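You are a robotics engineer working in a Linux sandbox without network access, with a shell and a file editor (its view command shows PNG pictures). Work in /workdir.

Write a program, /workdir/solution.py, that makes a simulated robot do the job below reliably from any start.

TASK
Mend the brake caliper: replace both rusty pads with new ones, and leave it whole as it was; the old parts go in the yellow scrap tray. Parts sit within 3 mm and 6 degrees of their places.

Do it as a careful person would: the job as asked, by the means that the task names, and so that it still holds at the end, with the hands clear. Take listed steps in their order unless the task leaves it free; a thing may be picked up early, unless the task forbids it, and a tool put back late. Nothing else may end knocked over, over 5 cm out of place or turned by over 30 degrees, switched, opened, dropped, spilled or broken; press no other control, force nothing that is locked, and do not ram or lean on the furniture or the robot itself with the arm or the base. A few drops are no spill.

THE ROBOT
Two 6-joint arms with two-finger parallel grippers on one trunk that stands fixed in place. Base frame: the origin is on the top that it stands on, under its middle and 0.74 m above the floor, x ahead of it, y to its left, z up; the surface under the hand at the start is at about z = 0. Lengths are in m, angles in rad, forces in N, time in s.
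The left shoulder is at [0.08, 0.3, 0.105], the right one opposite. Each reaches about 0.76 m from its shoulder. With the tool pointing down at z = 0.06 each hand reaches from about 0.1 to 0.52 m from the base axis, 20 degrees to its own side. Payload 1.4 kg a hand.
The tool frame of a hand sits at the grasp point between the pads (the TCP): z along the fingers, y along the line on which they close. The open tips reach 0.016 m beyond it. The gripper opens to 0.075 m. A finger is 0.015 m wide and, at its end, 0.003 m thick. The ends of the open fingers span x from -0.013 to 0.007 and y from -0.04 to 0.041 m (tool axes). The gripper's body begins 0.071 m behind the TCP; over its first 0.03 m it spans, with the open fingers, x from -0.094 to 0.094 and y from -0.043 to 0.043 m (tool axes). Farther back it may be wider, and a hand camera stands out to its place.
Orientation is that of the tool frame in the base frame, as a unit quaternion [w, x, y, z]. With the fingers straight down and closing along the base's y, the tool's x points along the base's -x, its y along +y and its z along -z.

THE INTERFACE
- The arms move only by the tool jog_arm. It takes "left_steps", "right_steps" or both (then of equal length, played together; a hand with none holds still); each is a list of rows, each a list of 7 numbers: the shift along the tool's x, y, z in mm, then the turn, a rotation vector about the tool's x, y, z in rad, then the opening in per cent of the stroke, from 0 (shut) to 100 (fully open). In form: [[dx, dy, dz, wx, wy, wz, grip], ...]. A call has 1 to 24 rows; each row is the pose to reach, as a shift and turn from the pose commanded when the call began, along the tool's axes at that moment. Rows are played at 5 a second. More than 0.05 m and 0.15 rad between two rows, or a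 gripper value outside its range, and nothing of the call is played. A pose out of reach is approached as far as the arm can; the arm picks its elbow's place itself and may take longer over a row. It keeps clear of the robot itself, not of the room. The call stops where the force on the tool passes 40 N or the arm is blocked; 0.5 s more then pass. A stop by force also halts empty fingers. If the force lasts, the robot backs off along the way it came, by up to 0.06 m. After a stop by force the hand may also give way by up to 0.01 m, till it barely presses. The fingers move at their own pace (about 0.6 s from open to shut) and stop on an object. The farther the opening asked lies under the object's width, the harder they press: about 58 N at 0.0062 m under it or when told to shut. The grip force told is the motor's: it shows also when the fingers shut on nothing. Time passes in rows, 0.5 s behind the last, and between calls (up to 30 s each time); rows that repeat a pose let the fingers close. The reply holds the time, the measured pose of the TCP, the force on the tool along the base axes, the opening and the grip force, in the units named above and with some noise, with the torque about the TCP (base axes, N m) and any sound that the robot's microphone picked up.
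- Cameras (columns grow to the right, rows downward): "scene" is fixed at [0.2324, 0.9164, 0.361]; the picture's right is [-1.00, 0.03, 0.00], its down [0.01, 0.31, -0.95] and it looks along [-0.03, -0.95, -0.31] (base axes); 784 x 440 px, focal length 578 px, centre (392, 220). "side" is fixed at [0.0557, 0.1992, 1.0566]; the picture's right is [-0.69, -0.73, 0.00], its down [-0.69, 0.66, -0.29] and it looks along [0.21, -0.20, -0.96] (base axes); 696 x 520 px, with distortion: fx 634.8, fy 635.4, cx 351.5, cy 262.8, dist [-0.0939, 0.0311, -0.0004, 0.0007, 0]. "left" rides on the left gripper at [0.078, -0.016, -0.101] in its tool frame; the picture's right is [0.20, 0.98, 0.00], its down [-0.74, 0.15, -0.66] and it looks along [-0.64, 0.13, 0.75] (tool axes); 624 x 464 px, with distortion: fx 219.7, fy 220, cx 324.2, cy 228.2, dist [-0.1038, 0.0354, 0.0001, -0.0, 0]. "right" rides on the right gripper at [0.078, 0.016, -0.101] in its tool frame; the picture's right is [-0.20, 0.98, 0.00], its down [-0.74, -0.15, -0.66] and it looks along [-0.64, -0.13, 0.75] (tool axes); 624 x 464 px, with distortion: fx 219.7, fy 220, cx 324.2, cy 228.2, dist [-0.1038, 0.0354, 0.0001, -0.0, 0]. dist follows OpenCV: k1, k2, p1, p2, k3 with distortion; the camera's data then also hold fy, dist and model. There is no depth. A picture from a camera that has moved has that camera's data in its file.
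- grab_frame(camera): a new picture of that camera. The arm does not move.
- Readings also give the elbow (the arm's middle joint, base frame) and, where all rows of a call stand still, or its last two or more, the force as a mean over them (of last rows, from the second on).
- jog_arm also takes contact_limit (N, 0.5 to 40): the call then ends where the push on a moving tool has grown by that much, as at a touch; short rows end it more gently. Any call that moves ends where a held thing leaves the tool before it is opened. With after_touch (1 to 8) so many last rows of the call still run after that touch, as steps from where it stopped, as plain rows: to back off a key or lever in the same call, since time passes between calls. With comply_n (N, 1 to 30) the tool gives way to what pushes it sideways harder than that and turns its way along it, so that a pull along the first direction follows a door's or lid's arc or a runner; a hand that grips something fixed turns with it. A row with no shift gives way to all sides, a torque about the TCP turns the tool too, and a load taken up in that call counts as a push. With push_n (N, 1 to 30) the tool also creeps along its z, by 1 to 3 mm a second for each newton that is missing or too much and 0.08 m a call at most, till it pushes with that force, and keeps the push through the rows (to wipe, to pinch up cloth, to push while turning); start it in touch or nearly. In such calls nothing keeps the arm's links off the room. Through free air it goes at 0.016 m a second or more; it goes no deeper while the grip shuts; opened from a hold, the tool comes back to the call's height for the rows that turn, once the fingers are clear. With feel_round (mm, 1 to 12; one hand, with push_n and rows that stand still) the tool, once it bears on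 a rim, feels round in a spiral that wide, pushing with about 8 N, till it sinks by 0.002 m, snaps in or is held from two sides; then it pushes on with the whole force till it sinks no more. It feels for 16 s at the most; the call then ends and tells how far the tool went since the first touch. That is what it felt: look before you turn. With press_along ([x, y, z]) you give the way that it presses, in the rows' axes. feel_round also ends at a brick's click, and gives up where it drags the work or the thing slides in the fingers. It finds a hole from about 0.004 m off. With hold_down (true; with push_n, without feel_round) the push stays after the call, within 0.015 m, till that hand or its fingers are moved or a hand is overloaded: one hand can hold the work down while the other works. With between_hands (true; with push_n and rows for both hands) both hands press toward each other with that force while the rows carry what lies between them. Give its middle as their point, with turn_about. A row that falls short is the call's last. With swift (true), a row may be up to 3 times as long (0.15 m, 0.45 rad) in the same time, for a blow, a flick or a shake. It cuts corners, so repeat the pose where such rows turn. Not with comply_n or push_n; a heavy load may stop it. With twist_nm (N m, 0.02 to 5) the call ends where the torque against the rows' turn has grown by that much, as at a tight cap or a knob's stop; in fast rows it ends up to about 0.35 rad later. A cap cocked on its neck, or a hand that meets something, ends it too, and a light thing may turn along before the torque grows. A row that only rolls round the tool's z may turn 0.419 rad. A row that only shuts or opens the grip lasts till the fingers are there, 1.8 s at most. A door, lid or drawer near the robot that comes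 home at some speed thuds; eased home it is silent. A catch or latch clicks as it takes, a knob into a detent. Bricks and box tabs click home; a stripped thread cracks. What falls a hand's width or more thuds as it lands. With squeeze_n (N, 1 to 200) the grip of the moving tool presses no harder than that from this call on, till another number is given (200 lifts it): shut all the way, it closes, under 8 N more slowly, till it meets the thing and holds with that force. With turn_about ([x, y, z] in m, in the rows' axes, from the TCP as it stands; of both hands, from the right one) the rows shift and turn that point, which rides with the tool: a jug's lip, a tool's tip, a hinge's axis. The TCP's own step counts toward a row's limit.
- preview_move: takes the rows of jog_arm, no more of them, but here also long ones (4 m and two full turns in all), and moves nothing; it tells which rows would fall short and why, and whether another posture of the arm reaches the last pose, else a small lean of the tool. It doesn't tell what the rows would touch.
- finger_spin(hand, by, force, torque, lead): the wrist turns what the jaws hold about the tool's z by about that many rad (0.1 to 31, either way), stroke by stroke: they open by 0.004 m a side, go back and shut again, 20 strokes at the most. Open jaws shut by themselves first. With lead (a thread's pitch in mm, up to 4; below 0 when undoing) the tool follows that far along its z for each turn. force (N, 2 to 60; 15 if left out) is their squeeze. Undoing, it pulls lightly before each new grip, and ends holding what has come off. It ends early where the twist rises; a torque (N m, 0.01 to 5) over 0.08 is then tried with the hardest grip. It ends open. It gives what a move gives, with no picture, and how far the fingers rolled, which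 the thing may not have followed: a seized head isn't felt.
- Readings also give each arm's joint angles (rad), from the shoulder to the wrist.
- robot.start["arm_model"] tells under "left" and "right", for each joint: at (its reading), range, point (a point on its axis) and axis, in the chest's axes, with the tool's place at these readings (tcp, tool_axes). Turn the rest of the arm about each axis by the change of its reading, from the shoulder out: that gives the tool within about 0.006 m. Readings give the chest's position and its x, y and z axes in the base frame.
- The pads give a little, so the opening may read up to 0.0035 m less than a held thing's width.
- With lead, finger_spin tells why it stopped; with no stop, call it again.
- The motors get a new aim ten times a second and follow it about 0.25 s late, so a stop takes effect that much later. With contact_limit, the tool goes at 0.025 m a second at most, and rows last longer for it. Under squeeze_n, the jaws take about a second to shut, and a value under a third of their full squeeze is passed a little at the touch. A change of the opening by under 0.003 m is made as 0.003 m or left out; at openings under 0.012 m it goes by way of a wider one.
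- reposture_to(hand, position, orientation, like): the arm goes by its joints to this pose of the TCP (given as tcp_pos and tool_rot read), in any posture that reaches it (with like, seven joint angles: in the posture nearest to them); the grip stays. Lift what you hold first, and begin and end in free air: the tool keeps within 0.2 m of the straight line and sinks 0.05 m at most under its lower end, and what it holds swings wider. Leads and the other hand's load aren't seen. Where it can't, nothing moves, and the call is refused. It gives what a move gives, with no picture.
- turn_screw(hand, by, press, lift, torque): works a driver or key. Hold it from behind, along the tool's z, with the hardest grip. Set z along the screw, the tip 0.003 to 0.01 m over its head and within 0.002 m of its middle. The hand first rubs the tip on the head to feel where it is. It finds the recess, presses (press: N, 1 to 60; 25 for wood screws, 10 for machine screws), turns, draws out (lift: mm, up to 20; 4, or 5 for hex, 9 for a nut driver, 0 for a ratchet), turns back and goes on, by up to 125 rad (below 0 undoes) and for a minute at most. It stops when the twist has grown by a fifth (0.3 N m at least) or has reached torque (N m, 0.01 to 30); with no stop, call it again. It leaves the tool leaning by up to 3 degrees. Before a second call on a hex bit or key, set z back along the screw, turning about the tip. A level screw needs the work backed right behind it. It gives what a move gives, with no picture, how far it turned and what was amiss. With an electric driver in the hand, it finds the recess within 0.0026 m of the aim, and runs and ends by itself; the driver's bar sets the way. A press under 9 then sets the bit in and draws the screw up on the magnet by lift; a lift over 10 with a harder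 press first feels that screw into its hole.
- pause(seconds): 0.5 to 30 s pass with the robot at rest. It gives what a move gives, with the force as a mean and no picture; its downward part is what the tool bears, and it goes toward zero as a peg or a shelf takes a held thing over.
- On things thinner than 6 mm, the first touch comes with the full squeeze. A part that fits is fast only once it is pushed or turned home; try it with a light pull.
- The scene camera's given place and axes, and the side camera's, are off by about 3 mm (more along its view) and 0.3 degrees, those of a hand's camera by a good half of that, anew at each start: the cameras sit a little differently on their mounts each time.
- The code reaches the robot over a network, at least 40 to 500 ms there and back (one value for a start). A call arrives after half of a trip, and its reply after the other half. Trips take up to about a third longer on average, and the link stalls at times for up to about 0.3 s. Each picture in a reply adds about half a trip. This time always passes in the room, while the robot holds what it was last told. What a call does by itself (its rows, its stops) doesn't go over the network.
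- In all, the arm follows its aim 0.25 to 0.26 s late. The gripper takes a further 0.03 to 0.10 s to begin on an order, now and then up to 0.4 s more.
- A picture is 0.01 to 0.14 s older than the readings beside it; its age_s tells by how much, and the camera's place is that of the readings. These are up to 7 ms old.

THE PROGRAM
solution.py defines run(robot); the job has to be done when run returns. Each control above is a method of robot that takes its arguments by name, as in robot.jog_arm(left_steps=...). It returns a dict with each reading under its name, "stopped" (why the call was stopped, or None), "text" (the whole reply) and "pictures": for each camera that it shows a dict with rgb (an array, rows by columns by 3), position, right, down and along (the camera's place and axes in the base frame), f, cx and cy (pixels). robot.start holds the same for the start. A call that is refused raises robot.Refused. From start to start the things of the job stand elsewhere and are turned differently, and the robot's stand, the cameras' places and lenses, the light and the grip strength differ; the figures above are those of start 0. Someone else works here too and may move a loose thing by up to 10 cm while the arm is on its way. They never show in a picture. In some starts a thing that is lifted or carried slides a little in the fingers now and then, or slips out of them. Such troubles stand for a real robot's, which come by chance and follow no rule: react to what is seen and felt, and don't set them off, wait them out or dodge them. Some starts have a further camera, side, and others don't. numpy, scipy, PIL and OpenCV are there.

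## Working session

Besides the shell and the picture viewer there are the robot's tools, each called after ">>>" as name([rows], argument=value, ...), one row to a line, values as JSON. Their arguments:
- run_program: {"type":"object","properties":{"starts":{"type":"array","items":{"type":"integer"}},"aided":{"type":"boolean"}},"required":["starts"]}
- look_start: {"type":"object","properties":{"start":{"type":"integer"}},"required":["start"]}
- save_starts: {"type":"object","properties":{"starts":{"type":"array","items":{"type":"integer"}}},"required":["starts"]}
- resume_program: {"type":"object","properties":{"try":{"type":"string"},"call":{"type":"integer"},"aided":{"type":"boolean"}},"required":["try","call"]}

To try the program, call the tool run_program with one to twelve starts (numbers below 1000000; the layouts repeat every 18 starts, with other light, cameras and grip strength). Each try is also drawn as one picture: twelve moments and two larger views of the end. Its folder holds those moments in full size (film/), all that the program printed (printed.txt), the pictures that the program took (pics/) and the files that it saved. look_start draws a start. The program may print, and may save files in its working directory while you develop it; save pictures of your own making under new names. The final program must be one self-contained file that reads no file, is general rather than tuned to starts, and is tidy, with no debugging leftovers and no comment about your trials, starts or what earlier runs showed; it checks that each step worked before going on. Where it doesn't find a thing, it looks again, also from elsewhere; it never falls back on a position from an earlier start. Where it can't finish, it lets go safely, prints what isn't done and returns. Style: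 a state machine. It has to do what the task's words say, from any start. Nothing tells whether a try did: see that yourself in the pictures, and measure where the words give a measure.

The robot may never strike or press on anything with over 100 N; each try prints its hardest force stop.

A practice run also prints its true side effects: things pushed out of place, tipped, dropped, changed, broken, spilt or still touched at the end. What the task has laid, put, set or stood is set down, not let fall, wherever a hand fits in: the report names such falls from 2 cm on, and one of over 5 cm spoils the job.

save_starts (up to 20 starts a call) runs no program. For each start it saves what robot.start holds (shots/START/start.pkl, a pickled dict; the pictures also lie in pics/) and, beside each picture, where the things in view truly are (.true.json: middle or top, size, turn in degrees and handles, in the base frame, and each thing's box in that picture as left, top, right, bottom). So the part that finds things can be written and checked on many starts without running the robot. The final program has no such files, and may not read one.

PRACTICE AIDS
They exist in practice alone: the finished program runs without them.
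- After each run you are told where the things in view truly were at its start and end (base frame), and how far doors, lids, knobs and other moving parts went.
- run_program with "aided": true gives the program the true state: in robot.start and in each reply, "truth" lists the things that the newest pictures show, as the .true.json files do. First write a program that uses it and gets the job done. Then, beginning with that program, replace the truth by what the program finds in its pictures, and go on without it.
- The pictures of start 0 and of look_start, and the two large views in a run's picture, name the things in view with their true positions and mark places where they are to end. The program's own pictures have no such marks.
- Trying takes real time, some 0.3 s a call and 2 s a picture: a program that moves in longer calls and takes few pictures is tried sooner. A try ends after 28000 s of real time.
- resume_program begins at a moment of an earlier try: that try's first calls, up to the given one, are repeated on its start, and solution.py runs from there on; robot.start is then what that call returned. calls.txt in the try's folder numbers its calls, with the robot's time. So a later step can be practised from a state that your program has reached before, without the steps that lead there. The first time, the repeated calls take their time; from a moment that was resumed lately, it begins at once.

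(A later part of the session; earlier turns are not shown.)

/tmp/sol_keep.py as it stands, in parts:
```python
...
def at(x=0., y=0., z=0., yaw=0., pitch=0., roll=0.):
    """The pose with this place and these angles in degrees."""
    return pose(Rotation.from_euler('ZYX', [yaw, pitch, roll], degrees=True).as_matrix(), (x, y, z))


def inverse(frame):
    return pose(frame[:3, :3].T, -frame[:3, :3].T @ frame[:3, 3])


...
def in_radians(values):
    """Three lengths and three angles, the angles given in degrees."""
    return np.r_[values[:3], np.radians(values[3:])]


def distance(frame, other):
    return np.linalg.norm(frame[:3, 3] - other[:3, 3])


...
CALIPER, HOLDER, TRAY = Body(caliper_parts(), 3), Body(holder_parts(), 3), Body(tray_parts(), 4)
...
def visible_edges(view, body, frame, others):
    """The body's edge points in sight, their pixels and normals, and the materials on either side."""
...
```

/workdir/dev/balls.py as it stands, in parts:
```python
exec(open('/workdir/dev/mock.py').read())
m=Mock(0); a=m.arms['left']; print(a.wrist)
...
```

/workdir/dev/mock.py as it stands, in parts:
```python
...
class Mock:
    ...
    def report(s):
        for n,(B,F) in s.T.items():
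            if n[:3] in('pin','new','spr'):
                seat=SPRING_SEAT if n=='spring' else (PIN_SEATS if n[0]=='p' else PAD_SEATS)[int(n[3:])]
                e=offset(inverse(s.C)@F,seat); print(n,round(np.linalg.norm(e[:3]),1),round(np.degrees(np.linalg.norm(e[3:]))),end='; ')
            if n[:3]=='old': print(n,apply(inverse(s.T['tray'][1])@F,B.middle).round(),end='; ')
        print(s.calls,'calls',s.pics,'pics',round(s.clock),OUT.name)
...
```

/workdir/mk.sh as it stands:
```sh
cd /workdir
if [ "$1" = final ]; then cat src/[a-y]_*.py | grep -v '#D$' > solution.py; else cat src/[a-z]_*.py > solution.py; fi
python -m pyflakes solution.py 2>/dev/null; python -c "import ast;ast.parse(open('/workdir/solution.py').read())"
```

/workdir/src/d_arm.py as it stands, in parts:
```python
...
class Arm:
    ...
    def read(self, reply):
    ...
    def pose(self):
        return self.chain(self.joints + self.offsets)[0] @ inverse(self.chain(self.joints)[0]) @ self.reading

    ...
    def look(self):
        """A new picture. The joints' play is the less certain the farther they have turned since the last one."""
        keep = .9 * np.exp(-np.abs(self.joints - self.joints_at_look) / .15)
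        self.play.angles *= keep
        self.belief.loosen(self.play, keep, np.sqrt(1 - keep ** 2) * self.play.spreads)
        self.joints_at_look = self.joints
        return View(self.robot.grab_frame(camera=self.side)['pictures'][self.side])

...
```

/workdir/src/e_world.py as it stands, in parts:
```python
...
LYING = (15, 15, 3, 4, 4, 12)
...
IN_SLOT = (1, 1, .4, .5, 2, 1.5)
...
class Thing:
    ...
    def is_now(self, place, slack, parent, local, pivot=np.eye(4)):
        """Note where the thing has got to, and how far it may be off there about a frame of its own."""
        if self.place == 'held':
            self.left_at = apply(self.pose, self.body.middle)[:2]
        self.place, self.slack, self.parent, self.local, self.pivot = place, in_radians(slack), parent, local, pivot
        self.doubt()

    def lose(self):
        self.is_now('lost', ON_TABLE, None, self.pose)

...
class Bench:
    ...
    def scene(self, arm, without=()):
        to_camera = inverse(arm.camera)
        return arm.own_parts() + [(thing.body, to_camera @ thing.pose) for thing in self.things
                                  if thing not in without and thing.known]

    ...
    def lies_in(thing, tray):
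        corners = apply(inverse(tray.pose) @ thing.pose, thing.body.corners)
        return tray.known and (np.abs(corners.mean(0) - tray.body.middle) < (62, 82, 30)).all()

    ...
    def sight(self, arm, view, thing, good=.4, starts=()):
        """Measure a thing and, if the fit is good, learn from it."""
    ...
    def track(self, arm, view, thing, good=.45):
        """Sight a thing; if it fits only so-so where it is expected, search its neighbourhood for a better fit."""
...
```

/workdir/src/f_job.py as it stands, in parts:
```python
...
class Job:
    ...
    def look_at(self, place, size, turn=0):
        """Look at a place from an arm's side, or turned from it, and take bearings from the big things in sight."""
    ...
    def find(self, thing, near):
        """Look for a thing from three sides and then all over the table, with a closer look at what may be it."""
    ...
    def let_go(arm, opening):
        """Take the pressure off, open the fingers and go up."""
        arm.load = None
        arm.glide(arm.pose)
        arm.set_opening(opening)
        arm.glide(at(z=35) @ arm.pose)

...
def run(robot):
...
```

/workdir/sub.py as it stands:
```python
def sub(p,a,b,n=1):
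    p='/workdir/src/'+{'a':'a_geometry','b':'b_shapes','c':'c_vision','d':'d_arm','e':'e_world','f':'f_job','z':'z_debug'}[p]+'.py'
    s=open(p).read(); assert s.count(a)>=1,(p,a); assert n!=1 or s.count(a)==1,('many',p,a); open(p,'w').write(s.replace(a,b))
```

```bash
cd /workdir && for s in 100 101 102 103 104 105 106 107 108; do echo -n "$s: "; grep -B3 "^released [0-3]\.[0-9]* " runs/026_start$s/out.txt | grep slide | cut -c1-140 | awk '{printf "%s %s %s | ", $2,$3,$13" "$14" "$15" "$16}'; grep -c -i -E "slide.*(snap|click)" runs/026_start$s/out.txt; done; sed -n '/press_pin pin -1/,/released/p' runs/026_start102/out.txt | cut -c1-150
```

```text
100: -5 F10.1 []    | -6 F7.7 []    | 2
101: -10 F13.5 []    | -6 F8.0 []    | 2
102: -8 F11.5 []    | -8 F13.0 []    | 2
103: -6 F9.9 []    | -6 F9.1 []    | 2
104: -8 F12.4 []    | -9 F12.3 []    | 2
105: -6 F10.0 []    | -6 F12.8 []    | 2
106: -9 F17.6 []    | -6 F10.0 []    | 2
107: -8 F9.7 []    | -8 F11.6 []    | 2
108: -8 F14.2 []    | -8 F11.2 []    | 2
== press_pin pin -1 413.2
  slide 66 F0.0 [-1.4 1.1 0.6 0.0 0.3 -0.3] [0.1, 0.2, -0.1]  []
  slide 62 F0.5 [0.1 1.4 0.3 0.1 0.1 -0.1] [-0.6, 2.5, -1.6]  []
  slide 57 F0.4 [-0.3 1.3 -0.0 0.1 0.0 -0.1] [-0.7, 0.5, -1.2]  []
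  slide 53 F0.6 [0.2 1.2 -0.1 0.1 0.1 -0.1] [-0.9, 1.5, -2.2]  []
  slide 47 F0.5 [-3.1 1.6 0.5 0.1 0.8 -0.3] [-2.3, 2.3, 0.5]  []
  slide 46 F1.5 [-3.7 1.7 0.5 0.1 1.1 -0.3] [-5.5, 0.0, 1.8]  []
  slide 44 F2.8 [-3.6 1.9 0.2 0.0 1.3 -0.1] [-8.2, 0.0, 3.1]  []
  slide 43 F4.0 [-1.2 1.3 0.7 -0.1 1.1 0.1] [-4.5, 0.4, 0.4]  []
  slide 39 F4.4 [-2.8 1.6 0.4 -0.1 1.1 0.1] [-9.6, 3.1, 1.3]  []
  slide 37 F5.3 [-3.9 1.7 0.4 -0.1 1.6 0.2] [-9.9, 1.4, 4.3]  []
  slide 36 F6.6 [-3.6 2.2 0.7 -0.3 1.9 0.2] [-12.4, 0.3, 3.0]  []
  slide 35 F7.8 [-4.4 2.5 0.8 -0.2 1.9 0.2] [-13.1, -0.3, 3.1]  []
  slide 35 F9.2 [-3.9 2.8 0.7 -0.3 1.9 0.3] [-14.4, -1.0, 4.8]  []
  slide 34 F10.5 [-4.4 2.8 1.0 -0.3 2.3 0.3] [-12.9, -1.0, 6.9]  []
  slide 33 F12.0 [-1.1 2.0 0.8 -0.5 1.5 0.6] [-13.3, 0.1, 1.9]  []
  slide 30 F12.4 [1.1 1.7 1.1 -0.3 1.5 0.8] [-12.8, 1.8, -0.3]  []
  slide 24 F12.1 [0.9 1.8 0.7 -0.2 1.3 0.7] [-13.5, 1.1, 0.6]  []
  slide 18 F11.8 [0.6 1.8 0.9 -0.3 1.1 0.8] [-14.4, 0.8, -0.4]  []
  slide 12 F11.7 [1.2 2.2 0.9 -0.3 1.0 0.8] [-13.2, 0.5, 0.4]  []
  slide 6 F11.3 [0.8 2.5 1.1 -0.2 1.1 0.6] [-12.8, 2.5, -1.3]  []
  slide 1 F11.1 [1.0 2.8 0.9 -0.3 1.1 0.5] [-12.4, 1.0, 0.0]  []
  slide -5 F10.8 [-2.2 2.8 0.8 -0.2 1.4 0.5] [-17.3, 2.6, 4.0] snap []
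  slide -8 F11.5 [-4.2 3.1 1.2 -0.4 2.4 0.2] [-17.3, -0.6, 5.5]  []
  #66 n120 caliper q0.71 n635 l0.86 [-0.3 0.1 -0.9 0.0 0.1 -0.0] 
  #66 n121 pin q0.63 n121 l0.73 [-0.3 -0.1 -0.0 -0.0 -0.1 0.4] 
released 2.26 []
```

```bash
cd /workdir && python - <<'E'
from sub import sub
sub('e','key=lambda found: found.quality)','key=lambda found: found.quality * found.count ** .5)')
sub('e','''    def neighbours(self, arm, view, thing):''','''    def take_bearings(self, arm, view, landmarks):
        """Track those of the big things that are near and well in sight."""
        for thing in sorted(landmarks, key=lambda landmark: distance(landmark.pose, arm.pose)):
            edges = visible_edges(view, thing.body, inverse(arm.camera) @ thing.pose, self.scene(arm, [thing]))
            if thing.known and distance(thing.pose, arm.pose) < 330 and edges and len(edges[0]) > 200:
                self.track(arm, view, thing, .55)

    def neighbours(self, arm, view, thing):''')
sub('f','''    def look_at(self, place, size, turn=0):
        """Look at a place from an arm's side, or turned from it, and take bearings from the big things in sight."""
        arm = self.left if place[1] > -40 or self.left.load else self.right
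''','''    def look_at(self, place, size, turn=0, arm=None):
        """Look at a place from an arm's side, or turned from it, and take bearings from the big things in sight."""
        arm = arm or (self.left if place[1] > -40 or self.left.load else self.right)
''')
sub('f','''        for base in sorted((self.caliper, self.tray, self.holder), key=lambda base: distance(base.pose, arm.pose)):
            if base.known and distance(base.pose, arm.pose) < 330:
                self.bench.track(arm, view, base, .55)
''','''        self.bench.take_bearings(arm, view, (self.caliper, self.tray, self.holder))
''')
sub('f','''        view, base = arm.look(), thing.parent or thing
''','''        view, base = arm.look(), thing.parent or thing
        if base is not self.caliper:
            self.bench.take_bearings(arm, view, [self.caliper])
''')
sub('f','''        for thing, near in ((self.caliper, (290, 100)), (self.tray, (260, 300)), (self.holder, (250, -170))):
            if not thing.known:
                self.find(thing, near)
                if np.hypot(*(thing.pose[:2, 3] - near)) > 60:
                    self.look_at(thing.pose[:2, 3], thing.body.radius)
        return self.choose
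''','''        self.locate(self.caliper, (290, 100))
        self.locate(self.tray, (260, 300))
        self.look_at(self.caliper.pose[:2, 3], CALIPER.radius, arm=self.right)
        self.locate(self.holder, (250, -170))
        return self.choose
''')
sub('f','''    def see(self, arm, thing, good=.4):''','''    def locate(self, thing, near):
        """Find a big thing, and get a full view of it."""
        self.find(thing, near)
        if np.hypot(*(thing.pose[:2, 3] - near)) > 60:
            self.look_at(thing.pose[:2, 3], thing.body.radius)

    def see(self, arm, thing, good=.4):''')
sub('f',"pad.is_now('tray', LYING, tray, flat @ at(z=-8)","pad.is_now('released', LYING, tray, flat @ at(z=-8)")
sub('f','''        if not (self.bench.track(arm, view, pad) and self.bench.lies_in(pad, tray)):
            pad.lose()
''','''        if self.bench.track(arm, view, pad) and self.bench.lies_in(pad, tray):
            pad.place = 'tray'
        else:
            pad.lose()
''')
sub('f','''        pad.is_now('seated', IN_SLOT, self.caliper, seat)
        self.let_go(arm, 20)
        self.see(arm, pad)
''','''        pad.is_now('released', IN_SLOT, self.caliper, seat)
        self.let_go(arm, 20)
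        self.see(arm, pad)
        pad.place = 'seated'
''')
sub('f','''        if (np.abs(error) > in_radians((2, 1.8, 1.5, 4, 3, 4))).any():''','''        if np.linalg.norm(error[:3]) > 2.3 or np.degrees(np.linalg.norm(error[3:])) > 4.5:''')
sub('f','''        """After a trouble: note what has left the fingers, and raise the empty hands."""
        for arm in self.arms:
            if self.part and self.part.parent is arm and not arm.load:
''','''        """After a trouble: what has left the fingers unseen counts as lost, and the empty hands go up."""
        for arm in self.arms:
            if self.part and (self.part.place == 'released' or self.part.parent is arm and not arm.load):
''')
E
grep -h -E "^  #.* (tray|holder|caliper) q" runs/026*/out.txt | awk '{n=substr($5,2)+0; b=int(n/100); h[$3" "b*100]++} END{for(k in h) print k, h[k]}' | sort -k1,1 -k2,2n | tr '\n' ';'
```

```text
caliper 300 50;caliper 400 121;caliper 500 99;caliper 600 82;caliper 700 34;caliper 800 11;caliper 900 2;holder 300 8;holder 400 35;holder 500 20;holder 600 10;tray 0 5;tray 100 31;tray 200 23;tray 300 10;
```

```bash
cd /workdir && sh mk.sh && cat > dev/m1.py <<'E'
exec(open('/workdir/dev/mock.py').read())
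for k in sys.argv[1:]:
    OUT=open(f'/tmp/mock_L{k}.txt','w'); m=Mock(int(k)); run(m); print(k,end=': '); m.report(); sys.stdout.flush()
E
(python dev/m1.py 0 1 2 3 4 5 6 7 8 > /tmp/m1a.txt 2>&1 &) ; (python dev/m1.py 9 10 11 12 13 14 15 16 17 > /tmp/m1b.txt 2>&1 &); sleep 570; cat /tmp/m1a.txt /tmp/m1b.txt | grep -v Both
```

```text
0: spring 0.1 0; pin-1 0.0 0; old-1 [ 18. -52.  12.]; new-1 0.1 0; pin1 0.0 0; old1 [18. 52. 12.]; new1 0.4 0; 250 calls 68 pics 381 /tmp/mock_L0.txt
1: spring 0.1 0; pin-1 0.0 0; old-1 [  0. -45.  12.]; new-1 0.1 0; pin1 0.0 0; old1 [ 0. 46. 12.]; new1 0.3 0; 251 calls 70 pics 395 /tmp/mock_L1.txt
2: spring 0.2 0; pin-1 0.0 0; old-1 [ 20. -45.  12.]; new-1 0.1 0; pin1 0.0 0; old1 [27. 48. 12.]; new1 0.3 0; 272 calls 76 pics 429 /tmp/mock_L2.txt
9: spring 0.1 0; pin-1 0.0 0; old-1 [ 17. -51.  12.]; new-1 0.1 0; pin1 0.0 0; old1 [16. 51. 12.]; new1 0.4 0; 274 calls 74 pics 419 /tmp/mock_L9.txt
10: spring 0.2 0; pin-1 0.0 0; old-1 [ 18. -52.  12.]; new-1 0.1 0; pin1 0.0 0; old1 [15. 51. 12.]; new1 0.3 0; 252 calls 69 pics 386 /tmp/mock_L10.txt
11: spring 0.1 0; pin-1 0.0 0; old-1 [ 18. -52.  12.]; new-1 0.1 0; pin1 0.0 0; old1 [18. 52. 12.]; new1 0.4 0; 248 calls 67 pics 384 /tmp/mock_L11.txt
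```

```bash
cd /workdir && ps aux --sort=-%cpu | head -5 | cut -c1-150; for k in 0 1 2 3 9 10 11 12; do echo -n "$k: "; grep -E "^tray|^stopover|TROUBLE|^cpu" /tmp/mock_L$k.txt | tr '\n' '|'; echo; done; echo $OMP_NUM_THREADS
```

```text
USER       PID %CPU %MEM    VSZ   RSS TTY      STAT START   TIME COMMAND
root      5514  0.3  0.0      0     0 ?        I    11:14   0:56 [kdamond.0]
0: stopover left 25 18.21 0 17.38 47.78|tray 21.16 0.71|tray 20.6 0.71|stopover right 24.9 18.35 0 15.77 20.92|
1: stopover left 25 18.21 0 18.21 45.09|tray 25.0 0.5|tray 25.0 0.5|stopover right 25.0 19.74 0 14.96 43.33|
2: stopover left 25 16.4 0 16.4 44.05|tray 25.0 0.5|tray 25.0 0.5|stopover right 7.1 9.67 0 9.23 44.3|stopover right 3.16 9.69 0 9.64 44.35|
3: stopover left 25 17.0 0 17.0 40.13|tray 25.0 0.5|tray 21.89 0.71|stopover right 9.95 10.54 0 10.52 25.42|stopover right 7.95 25.0 0 15.33 40.24|
9: stopover left 25 18.21 0 18.21 52.36|tray 8.6 0.71|tray 7.04 0.71|stopover right 9.74 17.86 0 14.83 22.17|stopover right 8.0 18.55 0 15.8 18.86|
10: stopover left 25 15.82 0 15.75 27.92|tray 3.63 0.71|tray 10.68 0.71|stopover right 16.43 11.98 0 11.98 21.55|
11: stopover left 25 18.21 0 17.62 47.78|tray 21.38 0.71|tray 20.3 0.71|stopover right 7.61 9.05 0 9.05 26.51|
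12: stopover left 25 18.21 0 17.76 47.78|tray 21.06 0.71|tray 20.57 0.71|stopover right 23.77 25.0 0 18.57 45.62|stopover right 18.08 14.36 0 14.36 20.98|
```

```bash
pkill -f dev/m1.py; cd /workdir && sh mk.sh && cp -r src/* src_v5/
```

```text
(no output)
```

>>> run_program(starts=[109,110,111,112,113,114,115,116,117,118], aided=false)

```text
start 109: the program ran to its end; ended at 498 s after 454 calls; force stops 0; side effects: none; picture: runs/028_start109/film.png
truly, at the start (base frame, m): new blue pad middle [0.206, -0.105, 0.043], turned -90.0 degrees; new blue pad middle [0.276, -0.105, 0.043], turned -90.0 degrees; pad spring middle [0.36, 0.1, 0.087], turned -90.0 degrees; pad pin middle [0.352, 0.124, 0.087], turned -90.0 degrees; pad pin middle [0.352, 0.076, 0.087], turned -90.0 degrees; rusty pad middle [0.346, 0.1, 0.063], turned -90.0 degrees; rusty pad middle [0.374, 0.1, 0.063], turned 90.0 degrees; scrap top [0.32, 0.355, 0.004], turned -90.0 degrees; yellow scrap tray middle [0.32, 0.355, 0.014], turned -90.0 degrees; leaflet middle [0.55, 0.222, 0.133], turned -92.0 degrees; pad holder middle [0.241, -0.105, 0.013], turned -90.0 degrees; brake fluid bottle middle [0.68, -0.32, 0.088], turned -90.0 degrees; copper grease can middle [0.67, -0.42, 0.108], turned -105.0 degrees; brake pad box middle [0.67, 0.59, 0.038], turned -86.0 degrees; engine oil bottle middle [0.67, -0.65, 0.112], turned -82.0 degrees
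truly, at the end (base frame, m): new blue pad middle [0.346, 0.1, 0.063], turned -90.0 degrees; new blue pad middle [0.374, 0.1, 0.063], turned 90.0 degrees; pad spring middle [0.361, 0.1, 0.087], turned -90.0 degrees; pad pin middle [0.352, 0.124, 0.087], turned -90.0 degrees; pad pin middle [0.352, 0.076, 0.087], turned -90.0 degrees; rusty pad middle [0.319, 0.31, 0.012], turned 3.0 degrees; rusty pad middle [0.297, 0.402, 0.012], turned 177.0 degrees; scrap top [0.32, 0.355, 0.004], turned -90.0 degrees; yellow scrap tray middle [0.32, 0.355, 0.014], turned -90.0 degrees; pad holder middle [0.24, -0.105, 0.013], turned -90.0 degrees; leaflet middle [0.55, 0.222, 0.133], turned -92.0 degrees
Both pads are replaced, and the caliper is whole again.

start 110: the program ran to its end; ended at 520 s after 450 calls; force stops 0; side effects: none; picture: runs/028_start110/film.png
truly, at the start (base frame, m): new blue pad middle [0.358, -0.265, 0.043], turned -84.0 degrees; new blue pad middle [0.428, -0.258, 0.043], turned -84.0 degrees; pad spring middle [0.36, -0.05, 0.087], turned -90.0 degrees; pad pin middle [0.352, -0.026, 0.087], turned -90.0 degrees; pad pin middle [0.352, -0.074, 0.087], turned -90.0 degrees; rusty pad middle [0.346, -0.05, 0.063], turned -90.0 degrees; rusty pad middle [0.374, -0.05, 0.063], turned 90.0 degrees; scrap top [0.32, 0.205, 0.004], turned -90.0 degrees; pad holder middle [0.393, -0.261, 0.013], turned -84.0 degrees; yellow scrap tray middle [0.32, 0.205, 0.014], turned -90.0 degrees; leaflet middle [0.595, 0.104, 0.133], turned -86.0 degrees; brake pad box middle [0.67, 0.44, 0.038], turned -86.0 degrees; brake fluid bottle middle [0.68, -0.47, 0.088], turned -90.0 degrees; copper grease can middle [0.67, -0.57,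 0.108], turned -105.0 degrees
truly, at the end (base frame, m): new blue pad middle [0.346, -0.049, 0.063], turned -90.0 degrees; new blue pad middle [0.374, -0.049, 0.063], turned 90.0 degrees; pad spring middle [0.361, -0.049, 0.087], turned -90.0 degrees; pad pin middle [0.352, -0.026, 0.087], turned -90.0 degrees; pad pin middle [0.352, -0.074, 0.087], turned -91.0 degrees; rusty pad middle [0.319, 0.16, 0.012], turned 2.0 degrees; rusty pad middle [0.337, 0.253, 0.012], turned 161.0 degrees; scrap top [0.32, 0.205, 0.004], turned -90.0 degrees; pad holder middle [0.393, -0.261, 0.013], turned -84.0 degrees; yellow scrap tray middle [0.32, 0.205, 0.014], turned -90.0 degrees; copper grease can middle [0.67, -0.57, 0.108], turned -105.0 degrees
Trouble: something slipped out of the left hand.
Both pads are replaced, and the caliper is whole again.

start 111: the program ran to its end; ended at 658 s after 460 calls; force stops 0; side effects: none; picture: runs/028_start111/film.png
truly, at the start (base frame, m): new blue pad middle [0.33, -0.314, 0.043], turned -79.0 degrees; new blue pad middle [0.399, -0.3, 0.043], turned -79.0 degrees; pad spring middle [0.31, -0.05, 0.087], turned -90.0 degrees; pad pin middle [0.302, -0.026, 0.087], turned -90.0 degrees; pad pin middle [0.302, -0.074, 0.087], turned -90.0 degrees; rusty pad middle [0.296, -0.05, 0.063], turned -90.0 degrees; rusty pad middle [0.324, -0.05, 0.063], turned 90.0 degrees; scrap top [0.27, 0.205, 0.004], turned -90.0 degrees; pad holder middle [0.365, -0.307, 0.013], turned -79.0 degrees; yellow scrap tray middle [0.27, 0.205, 0.014], turned -90.0 degrees; brake pad box middle [0.62, 0.44, 0.038], turned -86.0 degrees; brake fluid bottle middle [0.63, -0.47, 0.088], turned -90.0 degrees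; leaflet middle [0.528, 0.017, 0.133], turned -96.0 degrees; copper grease can middle [0.62, -0.57, 0.108], turned -105.0 degrees
truly, at the end (base frame, m): new blue pad middle [0.296, -0.049, 0.063], turned -90.0 degrees; new blue pad middle [0.324, -0.049, 0.063], turned 90.0 degrees; pad spring middle [0.311, -0.049, 0.087], turned -90.0 degrees; pad pin middle [0.302, -0.026, 0.087], turned -90.0 degrees; pad pin middle [0.302, -0.074, 0.087], turned -90.0 degrees; rusty pad middle [0.287, 0.157, 0.012], turned -13.0 degrees; rusty pad middle [0.284, 0.253, 0.012], turned 177.0 degrees; scrap top [0.27, 0.205, 0.004], turned -90.0 degrees; pad holder middle [0.364, -0.307, 0.013], turned -79.0 degrees; yellow scrap tray middle [0.27, 0.205, 0.014], turned -90.0 degrees; copper grease can middle [0.62, -0.57, 0.108], turned -105.0 degrees; brake pad box middle [0.62, 0.44, 0.038], turned -86.0 degrees; brake fluid bottle middle [0.63, -0.47, 0.088], turned -90.0 degrees
Trouble: something slipped out of the left hand.
Both pads are replaced, and the caliper is whole again.

start 112: the program ran to its end; ended at 531 s after 424 calls; force stops 0; side effects: none; picture: runs/028_start112/film.png
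truly, at the start (base frame, m): new blue pad middle [0.301, -0.082, 0.043], turned -88.0 degrees; new blue pad middle [0.371, -0.08, 0.043], turned -88.0 degrees; pad spring middle [0.26, 0.1, 0.087], turned -90.0 degrees; pad pin middle [0.252, 0.124, 0.087], turned -90.0 degrees; pad pin middle [0.252, 0.076, 0.087], turned -90.0 degrees; rusty pad middle [0.246, 0.1, 0.063], turned -90.0 degrees; rusty pad middle [0.274, 0.1, 0.063], turned 90.0 degrees; scrap top [0.22, 0.355, 0.004], turned -90.0 degrees; yellow scrap tray middle [0.22, 0.355, 0.014], turned -90.0 degrees; leaflet middle [0.464, 0.237, 0.133], turned -83.0 degrees; brake fluid bottle middle [0.58, -0.32, 0.088], turned -90.0 degrees; copper grease can middle [0.57, -0.42, 0.108], turned -105.0 degrees; pad holder middle [0.336, -0.081, 0.013], turned -88.0 degrees; engine oil bottle middle [0.57, -0.65, 0.112], turned -82.0 degrees; brake pad box middle [0.57, 0.59, 0.038], turned -86.0 degrees
truly, at the end (base frame, m): new blue pad middle [0.246, 0.1, 0.063], turned -90.0 degrees; new blue pad middle [0.275, 0.101, 0.063], turned 90.0 degrees; pad spring middle [0.261, 0.1, 0.087], turned -90.0 degrees; pad pin middle [0.252, 0.124, 0.087], turned -90.0 degrees; pad pin middle [0.252, 0.076, 0.087], turned -90.0 degrees; rusty pad middle [0.237, 0.303, 0.012], turned -15.0 degrees; rusty pad middle [0.234, 0.408, 0.012], turned -139.0 degrees; scrap top [0.22, 0.357, 0.004], turned -90.0 degrees; yellow scrap tray middle [0.22, 0.357, 0.014], turned -90.0 degrees; leaflet middle [0.464, 0.237, 0.133], turned -83.0 degrees; copper grease can middle [0.57, -0.42, 0.108], turned -105.0 degrees; brake pad box middle [0.57, 0.59, 0.038], turned -86.0 degrees; engine oil bottle middle [0.57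, -0.65, 0.112], turned -82.0 degrees; brake fluid bottle middle [0.58, -0.32, 0.088], turned -90.0 degrees; idler gear middle [0.195, -0.915, 0.031], turned -86.0 degrees
Both pads are replaced, and the caliper is whole again.

start 113: the program ran to its end; ended at 467 s after 414 calls; force stops 0; side effects: none; picture: runs/028_start113/film.png
truly, at the start (base frame, m): new blue pad middle [0.293, -0.136, 0.043], turned -93.0 degrees; new blue pad middle [0.363, -0.14, 0.043], turned -93.0 degrees; pad spring middle [0.36, 0.1, 0.087], turned -90.0 degrees; pad pin middle [0.352, 0.124, 0.087], turned -90.0 degrees; pad pin middle [0.352, 0.076, 0.087], turned -90.0 degrees; rusty pad middle [0.346, 0.1, 0.063], turned -90.0 degrees; rusty pad middle [0.374, 0.1, 0.063], turned 90.0 degrees; scrap top [0.32, 0.355, 0.004], turned -90.0 degrees; yellow scrap tray middle [0.32, 0.355, 0.014], turned -90.0 degrees; pad holder middle [0.328, -0.138, 0.013], turned -93.0 degrees; leaflet middle [0.572, 0.16, 0.133], turned -73.0 degrees; brake fluid bottle middle [0.68, -0.32, 0.088], turned -90.0 degrees; copper grease can middle [0.67, -0.42, 0.108], turned -105.0 degrees; brake pad box middle [0.67, 0.59, 0.038], turned -86.0 degrees; engine oil bottle middle [0.67, -0.65, 0.112], turned -82.0 degrees
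truly, at the end (base frame, m): new blue pad middle [0.346, 0.1, 0.063], turned -90.0 degrees; new blue pad middle [0.374, 0.1, 0.063], turned 90.0 degrees; pad spring middle [0.361, 0.1, 0.087], turned -90.0 degrees; pad pin middle [0.352, 0.124, 0.087], turned -90.0 degrees; pad pin middle [0.352, 0.076, 0.087], turned -90.0 degrees; rusty pad middle [0.319, 0.308, 0.012], turned 3.0 degrees; rusty pad middle [0.299, 0.402, 0.012], turned 176.0 degrees; scrap top [0.32, 0.355, 0.004], turned -90.0 degrees; yellow scrap tray middle [0.32, 0.355, 0.014], turned -90.0 degrees; pad holder middle [0.328, -0.138, 0.013], turned -94.0 degrees
Both pads are replaced, and the caliper is whole again.

start 114: the program ran to its end; ended at 492 s after 412 calls; force stops 0; side effects: none; picture: runs/028_start114/film.png
truly, at the start (base frame, m): new blue pad middle [0.25, -0.17, 0.043], turned -66.0 degrees; new blue pad middle [0.314, -0.141, 0.043], turned -66.0 degrees; pad spring middle [0.36, 0.1, 0.087], turned -90.0 degrees; pad pin middle [0.352, 0.124, 0.087], turned -90.0 degrees; pad pin middle [0.352, 0.076, 0.087], turned -90.0 degrees; rusty pad middle [0.346, 0.1, 0.063], turned -90.0 degrees; rusty pad middle [0.374, 0.1, 0.063], turned 90.0 degrees; scrap top [0.32, 0.355, 0.004], turned -90.0 degrees; yellow scrap tray middle [0.32, 0.355, 0.014], turned -90.0 degrees; pad holder middle [0.282, -0.156, 0.013], turned -66.0 degrees; leaflet middle [0.631, 0.219, 0.133], turned -89.0 degrees; brake fluid bottle middle [0.68, -0.32, 0.088], turned -90.0 degrees; copper grease can middle [0.67, -0.42, 0.108], turned -105.0 degrees; brake pad box middle [0.67, 0.59, 0.038], turned -86.0 degrees; engine oil bottle middle [0.67, -0.65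, 0.112], turned -82.0 degrees
truly, at the end (base frame, m): new blue pad middle [0.346, 0.101, 0.063], turned -90.0 degrees; new blue pad middle [0.374, 0.101, 0.063], turned 90.0 degrees; pad spring middle [0.36, 0.101, 0.087], turned -90.0 degrees; pad pin middle [0.352, 0.124, 0.087], turned -90.0 degrees; pad pin middle [0.352, 0.076, 0.087], turned -90.0 degrees; rusty pad middle [0.334, 0.309, 0.012], turned 3.0 degrees; rusty pad middle [0.318, 0.4, 0.012], turned 177.0 degrees; scrap top [0.32, 0.355, 0.004], turned -90.0 degrees; yellow scrap tray middle [0.32, 0.355, 0.014], turned -90.0 degrees; pad holder middle [0.282, -0.155, 0.013], turned -66.0 degrees
Both pads are replaced, and the caliper is whole again.

start 115: the program ran to its end; ended at 484 s after 413 calls; force stops 0; side effects: none; picture: runs/028_start115/film.png
truly, at the start (base frame, m): new blue pad middle [0.17, -0.083, 0.043], turned -50.0 degrees; new blue pad middle [0.224, -0.039, 0.043], turned -50.0 degrees; pad spring middle [0.36, 0.15, 0.087], turned -90.0 degrees; pad pin middle [0.352, 0.174, 0.087], turned -90.0 degrees; pad pin middle [0.352, 0.126, 0.087], turned -90.0 degrees; rusty pad middle [0.346, 0.15, 0.063], turned -90.0 degrees; rusty pad middle [0.374, 0.15, 0.063], turned 90.0 degrees; scrap top [0.32, 0.405, 0.004], turned -90.0 degrees; yellow scrap tray middle [0.32, 0.405, 0.014], turned -90.0 degrees; leaflet middle [0.608, 0.173, 0.133], turned -90.0 degrees; copper grease can middle [0.67, -0.37, 0.108], turned -105.0 degrees; brake fluid bottle middle [0.68, -0.27, 0.088], turned -90.0 degrees; pad holder middle [0.197, -0.061, 0.013], turned -50.0 degrees; engine oil bottle middle [0.67, -0.6, 0.112], turned -82.0 degrees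; brake pad box middle [0.67, 0.64, 0.038], turned -86.0 degrees
truly, at the end (base frame, m): new blue pad middle [0.346, 0.149, 0.063], turned -90.0 degrees; new blue pad middle [0.374, 0.15, 0.063], turned 90.0 degrees; pad spring middle [0.36, 0.149, 0.087], turned -90.0 degrees; pad pin middle [0.352, 0.174, 0.087], turned -90.0 degrees; pad pin middle [0.352, 0.126, 0.087], turned -90.0 degrees; rusty pad middle [0.321, 0.358, 0.012], turned 19.0 degrees; rusty pad middle [0.322, 0.453, 0.012], turned -180.0 degrees; scrap top [0.32, 0.405, 0.004], turned -90.0 degrees; yellow scrap tray middle [0.32, 0.405, 0.014], turned -90.0 degrees
Both pads are replaced, and the caliper is whole again.

start 116: the program ran to its end; ended at 443 s after 415 calls; force stops 0; side effects: none; picture: runs/028_start116/film.png
truly, at the start (base frame, m): new blue pad middle [0.125, -0.088, 0.043], turned -108.0 degrees; new blue pad middle [0.192, -0.11, 0.043], turned -108.0 degrees; pad spring middle [0.26, 0.1, 0.087], turned -90.0 degrees; pad pin middle [0.252, 0.124, 0.087], turned -90.0 degrees; pad pin middle [0.252, 0.076, 0.087], turned -90.0 degrees; rusty pad middle [0.246, 0.1, 0.063], turned -90.0 degrees; rusty pad middle [0.274, 0.1, 0.063], turned 90.0 degrees; scrap top [0.22, 0.355, 0.004], turned -90.0 degrees; yellow scrap tray middle [0.22, 0.355, 0.014], turned -90.0 degrees; brake fluid bottle middle [0.58, -0.32, 0.088], turned -90.0 degrees; copper grease can middle [0.57, -0.42, 0.108], turned -105.0 degrees; leaflet middle [0.471, 0.099, 0.133], turned -88.0 degrees; pad holder middle [0.159, -0.099, 0.013], turned -108.0 degrees; engine oil bottle middle [0.57, -0.65, 0.112], turned -82.0 degrees; brake pad box middle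 [0.57, 0.59, 0.038], turned -86.0 degrees
truly, at the end (base frame, m): new blue pad middle [0.246, 0.101, 0.063], turned -90.0 degrees; new blue pad middle [0.274, 0.101, 0.063], turned 90.0 degrees; pad spring middle [0.26, 0.1, 0.087], turned -90.0 degrees; pad pin middle [0.252, 0.124, 0.087], turned -90.0 degrees; pad pin middle [0.252, 0.076, 0.087], turned -90.0 degrees; rusty pad middle [0.236, 0.303, 0.012], turned -12.0 degrees; rusty pad middle [0.231, 0.408, 0.012], turned -139.0 degrees; scrap top [0.22, 0.356, 0.004], turned -90.0 degrees; yellow scrap tray middle [0.22, 0.356, 0.014], turned -90.0 degrees; copper grease can middle [0.57, -0.42, 0.108], turned -105.0 degrees; engine oil bottle middle [0.57, -0.65, 0.112], turned -82.0 degrees; brake pad box middle [0.57, 0.59, 0.038], turned -86.0 degrees; brake fluid bottle middle [0.58, -0.32, 0.088], turned -90.0 degrees; pad holder middle [0.159, -0.099, 0.013], turned -108.0 degrees
Both pads are replaced, and the caliper is whole again.

start 117: the program ran to its end; ended at 260 s after 252 calls; force stops 0; side effects: bp pin1 is still touched; picture: runs/028_start117/film.png
truly, at the start (base frame, m): new blue pad middle [0.316, -0.225, 0.043], turned -60.0 degrees; new blue pad middle [0.377, -0.191, 0.043], turned -60.0 degrees; pad spring middle [0.26, 0.05, 0.087], turned -90.0 degrees; pad pin middle [0.252, 0.074, 0.087], turned -90.0 degrees; pad pin middle [0.252, 0.026, 0.087], turned -90.0 degrees; rusty pad middle [0.246, 0.05, 0.063], turned -90.0 degrees; rusty pad middle [0.274, 0.05, 0.063], turned 90.0 degrees; scrap top [0.22, 0.305, 0.004], turned -90.0 degrees; pad holder middle [0.346, -0.208, 0.013], turned -60.0 degrees; leaflet middle [0.484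, 0.13, 0.133], turned -95.0 degrees; brake fluid bottle middle [0.58, -0.37, 0.088], turned -90.0 degrees; yellow scrap tray middle [0.22, 0.305, 0.014], turned -90.0 degrees; copper grease can middle [0.57, -0.47, 0.108], turned -105.0 degrees; brake pad box middle [0.57, 0.54, 0.038], turned -86.0 degrees; engine oil bottle middle [0.57, -0.7, 0.112], turned -82.0 degrees
truly, at the end (base frame, m): new blue pad middle [0.316, -0.225, 0.043], turned -60.0 degrees; new blue pad middle [0.377, -0.191, 0.043], turned -60.0 degrees; pad spring middle [0.26, 0.05, 0.087], turned -90.0 degrees; pad pin middle [0.252, 0.074, 0.087], turned -90.0 degrees; pad pin middle [0.093, 0.015, 0.028], turned -73.0 degrees; rusty pad middle [0.246, 0.05, 0.063], turned -90.0 degrees; rusty pad middle [0.274, 0.05, 0.063], turned 90.0 degrees; scrap top [0.22, 0.305, 0.004], turned -90.0 degrees; yellow scrap tray middle [0.22, 0.305, 0.014], turned -90.0 degrees; pad holder middle [0.346, -0.208, 0.013], turned -60.0 degrees; copper grease can middle [0.57, -0.47, 0.108], turned -105.0 degrees; brake pad box middle [0.57, 0.54, 0.038], turned -86.0 degrees; brake fluid bottle middle [0.58, -0.37, 0.088], turned -90.0 degrees; engine oil bottle middle [0.57, -0.7, 0.112], turned -82.0 degrees
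Trouble: the pin is not where it was.
Trouble: there is no way to take the pin.
Trouble: there is no way to take the pin.
Trouble: there is no way to take the pin.
Trouble: there is no way to take the pin.
Trouble: there is no way to take the pin.
Trouble: there is no way to take the pin.
Trouble: there is no way to take the pin.
Trouble: there is no way to take the pin.
Trouble: there is no way to take the pin.
Trouble: there is no way to take the pin.
Trouble: there is no way to take the pin.
Trouble: there is no way to take the pin.
Trouble: there is no way to take the pin.
Trouble: there is no way to take the pin.
Trouble: there is no way to take the pin.
Trouble: there is no way to take the pin.
Trouble: there is no way to take the pin.
Trouble: there is no way to take the pin.
Trouble: there is no way to take the pin.
Trouble: there is no way to take the pin.
Trouble: there is no way to take the pin.
Trouble: there is no way to take the pin.
Trouble: there is no way to take the pin.
Trouble: there is no way to take the pin.
Trouble: there is no way to take the pin.
Trouble: there is no way to take the pin.
Trouble: there is no way to take the pin.
Trouble: there is no way to take the pin.
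Trouble: there is no way to take the pin.
Trouble: there is no way to take the pin.
Not done, as these are not in their places: old pad, old pad, new pad, new pad, pin.

start 118: the program ran to its end; ended at 558 s after 422 calls; force stops 0; side effects: none; picture: runs/028_start118/film.png
truly, at the start (base frame, m): new blue pad middle [0.117, -0.037, 0.043], turned -119.0 degrees; new blue pad middle [0.178, -0.071, 0.043], turned -119.0 degrees; pad spring middle [0.26, 0.1, 0.087], turned -90.0 degrees; pad pin middle [0.252, 0.124, 0.087], turned -90.0 degrees; pad pin middle [0.252, 0.076, 0.087], turned -90.0 degrees; rusty pad middle [0.246, 0.1, 0.063], turned -90.0 degrees; rusty pad middle [0.274, 0.1, 0.063], turned 90.0 degrees; scrap top [0.22, 0.355, 0.004], turned -90.0 degrees; leaflet middle [0.466, 0.25, 0.133], turned -78.0 degrees; yellow scrap tray middle [0.22, 0.355, 0.014], turned -90.0 degrees; brake fluid bottle middle [0.58, -0.32, 0.088], turned -90.0 degrees; copper grease can middle [0.57, -0.42, 0.108], turned -105.0 degrees; pad holder middle [0.147, -0.054, 0.013], turned -119.0 degrees; engine oil bottle middle [0.57, -0.65, 0.112], turned -82.0 degrees; brake pad box middle [0.57, 0.59, 0.038], turned -86.0 degrees
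truly, at the end (base frame, m): new blue pad middle [0.246, 0.099, 0.063], turned -90.0 degrees; new blue pad middle [0.274, 0.101, 0.063], turned 90.0 degrees; pad spring middle [0.26, 0.1, 0.087], turned -90.0 degrees; pad pin middle [0.252, 0.124, 0.087], turned -90.0 degrees; pad pin middle [0.252, 0.076, 0.087], turned -91.0 degrees; rusty pad middle [0.235, 0.303, 0.012], turned -13.0 degrees; rusty pad middle [0.233, 0.405, 0.012], turned -148.0 degrees; scrap top [0.22, 0.355, 0.004], turned -90.0 degrees; yellow scrap tray middle [0.22, 0.355, 0.014], turned -90.0 degrees; copper grease can middle [0.57, -0.42, 0.108], turned -105.0 degrees; leaflet middle [0.466, 0.25, 0.133], turned -78.0 degrees; engine oil bottle middle [0.57, -0.65, 0.112], turned -82.0 degrees; brake fluid bottle middle [0.58, -0.32, 0.088], turned -90.0 degrees; brake pad box middle [0.57, 0.59, 0.038], turned -86.0 degrees
Both pads are replaced, and the caliper is whole again.
```

```bash
cd /workdir && sed -n '/== take pin/,/== look_for/p' runs/028_start117/out.txt | head -70 | cut -c1-190; grep -m3 -A14 "== look_for" runs/028_start117/out.txt | head -40 | cut -c1-170
```

```text
== take pin -1 45.0
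preview left [115.  26.  94.] 15 left hand would fall short: row 13, 14, 15 (row 13: the arm would meet the robot's body; short by 0.011 m and 0.035 rad; no clear posture reaches the 
preview left [114.  26.  94.] 14 left hand would fall short: row 13, 14 (row 13: the arm would meet the robot's body; short by 0.012 m and 0.035 rad; no clear posture reaches the last
preview left [114.  26.  95.] 14 left hand would fall short: row 13, 14 (row 13: the arm would meet the robot's body; short by 0.01 m and 0.017 rad; no clear posture reaches the last 
  #8 n10 caliper q0.86 n809 l0.93 [-0.1 -0.2 1.0 -0.1 -0.0 -0.0] 
  #8 n11 pin q0.70 n174 l0.68 [-0.2 0.1 0.0 -0.0 -0.1 0.4] 
  #9 n12 caliper q0.80 n634 l0.89 [-0.4 -0.8 0.5 -0.1 0.0 -0.1] 
  #9 n13 pin q0.59 n140 l0.71 [0.1 -0.1 0.0 0.0 0.1 0.0] 
grasp pin 13.8 [0.4 0.3 -1.0 -0.1 -0.1 0.2]
== park_pin pin -1 62.2
  slide 5 F0.0 [4.0 0.2 -1.4 0.2 -0.8 0.4] [3.4, -0.9, 0.2]  []
  slide 6 F1.1 [4.0 0.2 -1.7 0.1 -0.7 0.2] [4.7, -0.5, -0.1]  []
  slide 6 F2.3 [4.3 0.7 -1.8 0.4 -1.3 0.0] [4.1, 1.8, 0.6]  []
  slide 7 F3.5 [3.9 0.5 -1.7 0.4 -1.3 0.1] [7.7, -0.3, -0.2]  []
  slide 8 F4.7 [4.5 0.6 -1.8 0.1 -1.6 0.0] [9.3, -0.9, 1.6]  []
  slide 8 F6.0 [4.1 0.2 -1.7 0.2 -1.7 -0.1] [10.0, -0.5, -0.2]  []
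  slide 9 F7.2 [4.4 0.0 -1.9 0.2 -1.8 -0.2] [9.4, 3.4, -0.2]  []
  slide 9 F8.5 [4.2 0.1 -2.1 0.4 -1.9 -0.1] [11.7, 3.7, -0.6]  []
  slide 10 F9.8 [4.2 0.1 -2.3 0.1 -2.0 -0.2] [13.6, 2.1, 0.6]  []
  slide 10 F11.0 [3.2 0.2 -1.8 0.4 -1.9 -0.4] [13.8, 2.6, 0.1]  []
  slide 12 F12.0 [3.3 0.1 -2.0 0.3 -1.9 -0.3] [14.7, -1.2, 3.5]  []
  slide 13 F13.0 [0.6 0.4 -1.9 0.5 -1.8 -0.7] [13.5, 1.4, 1.2]  []
  slide 17 F13.3 [1.8 0.1 -2.0 0.4 -1.7 -0.6] [15.1, -1.0, 3.1]  []
  slide 20 F13.9 [-0.4 0.4 -1.8 0.5 -1.3 -0.8] [14.6, 1.2, 1.0]  []
  slide 25 F13.8 [1.0 0.1 -2.0 0.5 -1.3 -0.7] [17.1, 0.1, 3.9]  []
  slide 29 F14.1 [-0.7 0.3 -2.2 0.4 -1.2 -0.7] [15.8, -1.5, 5.9]  []
  slide 35 F14.0 [0.3 0.0 -2.2 0.5 -1.2 -0.6] [16.1, 0.4, 3.0]  []
  slide 39 F14.1 [-0.7 0.0 -2.1 0.6 -1.1 -0.5] [15.6, 1.6, 0.9]  []
  slide 45 F14.0 [0.1 0.3 -1.9 0.4 -1.5 -0.8] [15.9, -0.8, 1.6]  []
  slide 50 F14.0 [-36.9 6.7 2.9 1.1 9.1 -1.8] [1.3, -1.9, -0.2] pop []
  #10 n14 pin q0.73 n223 l0.65 [-0.5 0.2 0.5 -0.0 -1.2 0.3] 
    in hand [0.5 0.2 -0.5 0.0 -1.2 -0.3] 13.8
  #10 n15 caliper q0.86 n457 l0.86 [-0.4 -0.2 0.8 -0.0 -0.1 -0.1] 
drawn 83.97 []
  slide 79 F0.0 [-3.6 0.2 0.9 -0.2 1.3 -0.4] [-3.5, 2.1, -0.9]  []
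  slide 78 F1.2 [2.0 0.1 -0.4 -0.1 -0.6 0.1] [0.9, -3.0, -0.1]  []
  slide 71 F0.6 [1.7 -0.3 0.5 -0.2 -0.4 0.2] [-1.5, 1.5, -2.1]  []
  #11 n16 pin q0.73 n191 l0.64 [-0.3 0.1 0.2 -0.0 -0.5 0.4] 
    in hand [0.7 0.3 -0.7 0.1 -1.7 -0.7] 13.4
  #11 n17 caliper q0.85 n500 l0.82 [0.4 0.4 0.4 -0.0 -0.1 0.2] 
drawn 69.53 []
  #12 n18 caliper q0.79 n541 l0.94 [-0.2 -0.6 0.1 -0.1 0.0 -0.1] 
  #12 n19 pin q0.03 n25 l0.00 [-0.1 0.7 0.1 0.0 0.0 -0.4] BAD
TROUBLE the pin is not where it was []
== regroup pin -1 100.1
== look_for pin -1 102.4
== take pin -1 106.6
preview left [115.  26.  94.] 19 left hand would fall short: row 16, 17, 18, 19 (row 16: the arm would meet the robot's body; short by 0.005 m and 0.07 rad; no clear posture reaches t
preview left [115.  26.  94.] 18 left hand would fall short: row 16, 17, 18 (row 16: the arm would meet the robot's body; short by 0.006 m and 0.07 rad; no clear posture reaches the l
preview left [114.  26.  95.] 17 left hand would fall short: row 16, 17 (row 16: the arm would meet the robot's body; short by 0.004 m and 0.052 rad; no clear posture reaches the last
TROUBLE there is no way to take the pin []
== regroup pin -1 106.6
== look_for pin -1 106.6
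== take pin -1 111.8
preview left [115.  26.  94.] 19 left hand would fall short: row 16, 17, 18, 19 (row 16: the arm would meet the robot's body; short by 0.005 m and 0.07 rad; no clear posture reaches t
preview left [115.  26.  94.] 18 left hand would fall short: row 16, 17, 18 (row 16: the arm would meet the robot's body; short by 0.006 m and 0.07 rad; no clear posture reaches the l
preview left [114.  26.  95.] 17 left hand would fall short: row 16, 17 (row 16: the arm would meet the robot's body; short by 0.004 m and 0.052 rad; no clear posture reaches the last
TROUBLE there is no way to take the pin []
== regroup pin -1 111.8
== look_for pin -1 111.8
== take pin -1 116.7
preview left [115.  26.  94.] 19 left hand would fall short: row 16, 17, 18, 19 (row 16: the arm would meet the robot's body; short by 0.005 m and 0.07 rad; no clear posture reaches t
preview left [115.  26.  94.] 18 left hand would fall short: row 16, 17, 18 (row 16: the arm would meet the robot's body; short by 0.006 m and 0.07 rad; no clear posture reaches the l
preview left [115.  26.  95.] 17 left hand would fall short: row 16, 17 (row 16: the arm would meet the robot's body; short by 0.004 m and 0.052 rad; no clear posture reaches the last
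TROUBLE there is no way to take the pin []
== regroup pin -1 116.7
== look_for pin -1 116.7
== take pin -1 121.7
preview left [115.  26.  94.] 19 left hand would fall short: row 16, 17, 18, 19 (row 16: the arm would meet the robot's body; short by 0.005 m and 0.07 rad; no clear posture reaches t
preview left [115.  26.  94.] 18 left hand would fall short: row 16, 17, 18 (row 16: the arm would meet the robot's body; short by 0.006 m and 0.07 rad; no clear posture reaches the l
== look_for pin -1 102.4
  #13 n20 caliper q0.78 n942 l0.85 [0.5 -1.3 0.2 -0.2 -0.0 0.2] 
discover pin [(0.85, array([139.,  25.,   7.]), -150), (0.73, array([133.,  27.,   7.]), -110)]
   guess ajar False q0.34 n53 l0.17 [251.  28.  87.] [-0.  0.  1.]
   guess ajar False q0.19 n40 l0.13 [243.  28.  87.] [-0.01  0.    1.  ]
   guess ajar False q0.19 n52 l0.12 [232.  28.  87.] [-0.01  0.    1.  ]
   guess ajar False q0.17 n48 l0.10 [224.  28.  88.] [-0.01  0.    1.  ]
   guess ajar False q0.11 n40 l0.07 [216.  28.  88.] [-0.01  0.    1.  ]
   guess ajar False q0.16 n59 l0.07 [210.  27.  88.] [-0.02  0.    1.  ]
   guess ajar False q0.24 n83 l0.04 [201.  27.  88.] [-0.02  0.    1.  ]
   guess ajar False q0.17 n74 l0.09 [190.  27.  85.] [0.06 0.   1.  ]
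   guess ajar False q0.10 n52 l0.11 [188.  27.  86.] [0.05 0.   1.  ]
   guess ajar False q0.07 n45 l0.04 [177.  27.  85.] [0.06 0.   1.  ]
   guess ajar False q0.05 n39 l0.06 [169.  27.  85.] [0.05 0.   1.  ]
   guess table False q0.86 n393 l0.91 [91. -1.  4.] [-0.05 -0.    1.  ]
--
== look_for pin -1 106.6
  #14 n22 caliper q0.81 n948 l0.87 [-0.2 -0.4 -0.2 -0.0 0.0 -0.0] 
discover pin [(0.83, array([139.,  25.,   6.]), -150), (0.74, array([133.,  27.,   6.]), -110)]
   guess ajar False q0.37 n58 l0.20 [251.  28.  87.] [-0.  0.  1.]
   guess ajar False q0.22 n53 l0.11 [243.  28.  88.] [-0.  0.  1.]
   guess ajar False q0.19 n50 l0.09 [233.  28.  88.] [0. 0. 1.]
   guess ajar False q0.16 n50 l0.11 [224.  28.  88.] [0. 0. 1.]
   guess ajar False q0.12 n48 l0.06 [217.  27.  88.] [-0.01  0.    1.  ]
   guess ajar False q0.16 n59 l0.11 [211.  27.  88.] [-0.01  0.    1.  ]
   guess ajar False q0.25 n87 l0.03 [201.  27.  88.] [-0.02  0.    1.  ]
   guess ajar False q0.21 n92 l0.09 [190.  27.  85.] [0.06 0.   1.  ]
   guess ajar False q0.14 n69 l0.10 [188.  27.  85.] [0.05 0.   1.  ]
   guess ajar False q0.10 n60 l0.04 [177.  27.  85.] [0.06 0.   1.  ]
   guess ajar False q0.10 n63 l0.04 [169.  27.  84.] [0.06 0.   1.  ]
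   guess table False q0.90 n409 l0.91 [92. -1.  4.] [-0.04 -0.    1.  ]
--
== look_for pin -1 111.8
  #15 n24 caliper q0.79 n919 l0.87 [0.2 -0.2 -0.0 -0.0 -0.0 -0.1] 
discover pin [(0.82, array([139.,  25.,   7.]), -150), (0.73, array([133.,  27.,   7.]), -110)]
   guess ajar False q0.31 n46 l0.25 [251.  28.  87.] [-0.  0.  1.]
   guess ajar False q0.21 n46 l0.17 [243.  28.  87.] [-0.01  0.    1.  ]
   guess ajar False q0.15 n38 l0.10 [233.  28.  88.] [-0.  0.  1.]
   guess ajar False q0.15 n42 l0.09 [224.  28.  88.] [-0.  0.  1.]
   guess ajar False q0.12 n44 l0.10 [217.  27.  88.] [-0.01  0.    1.  ]
```

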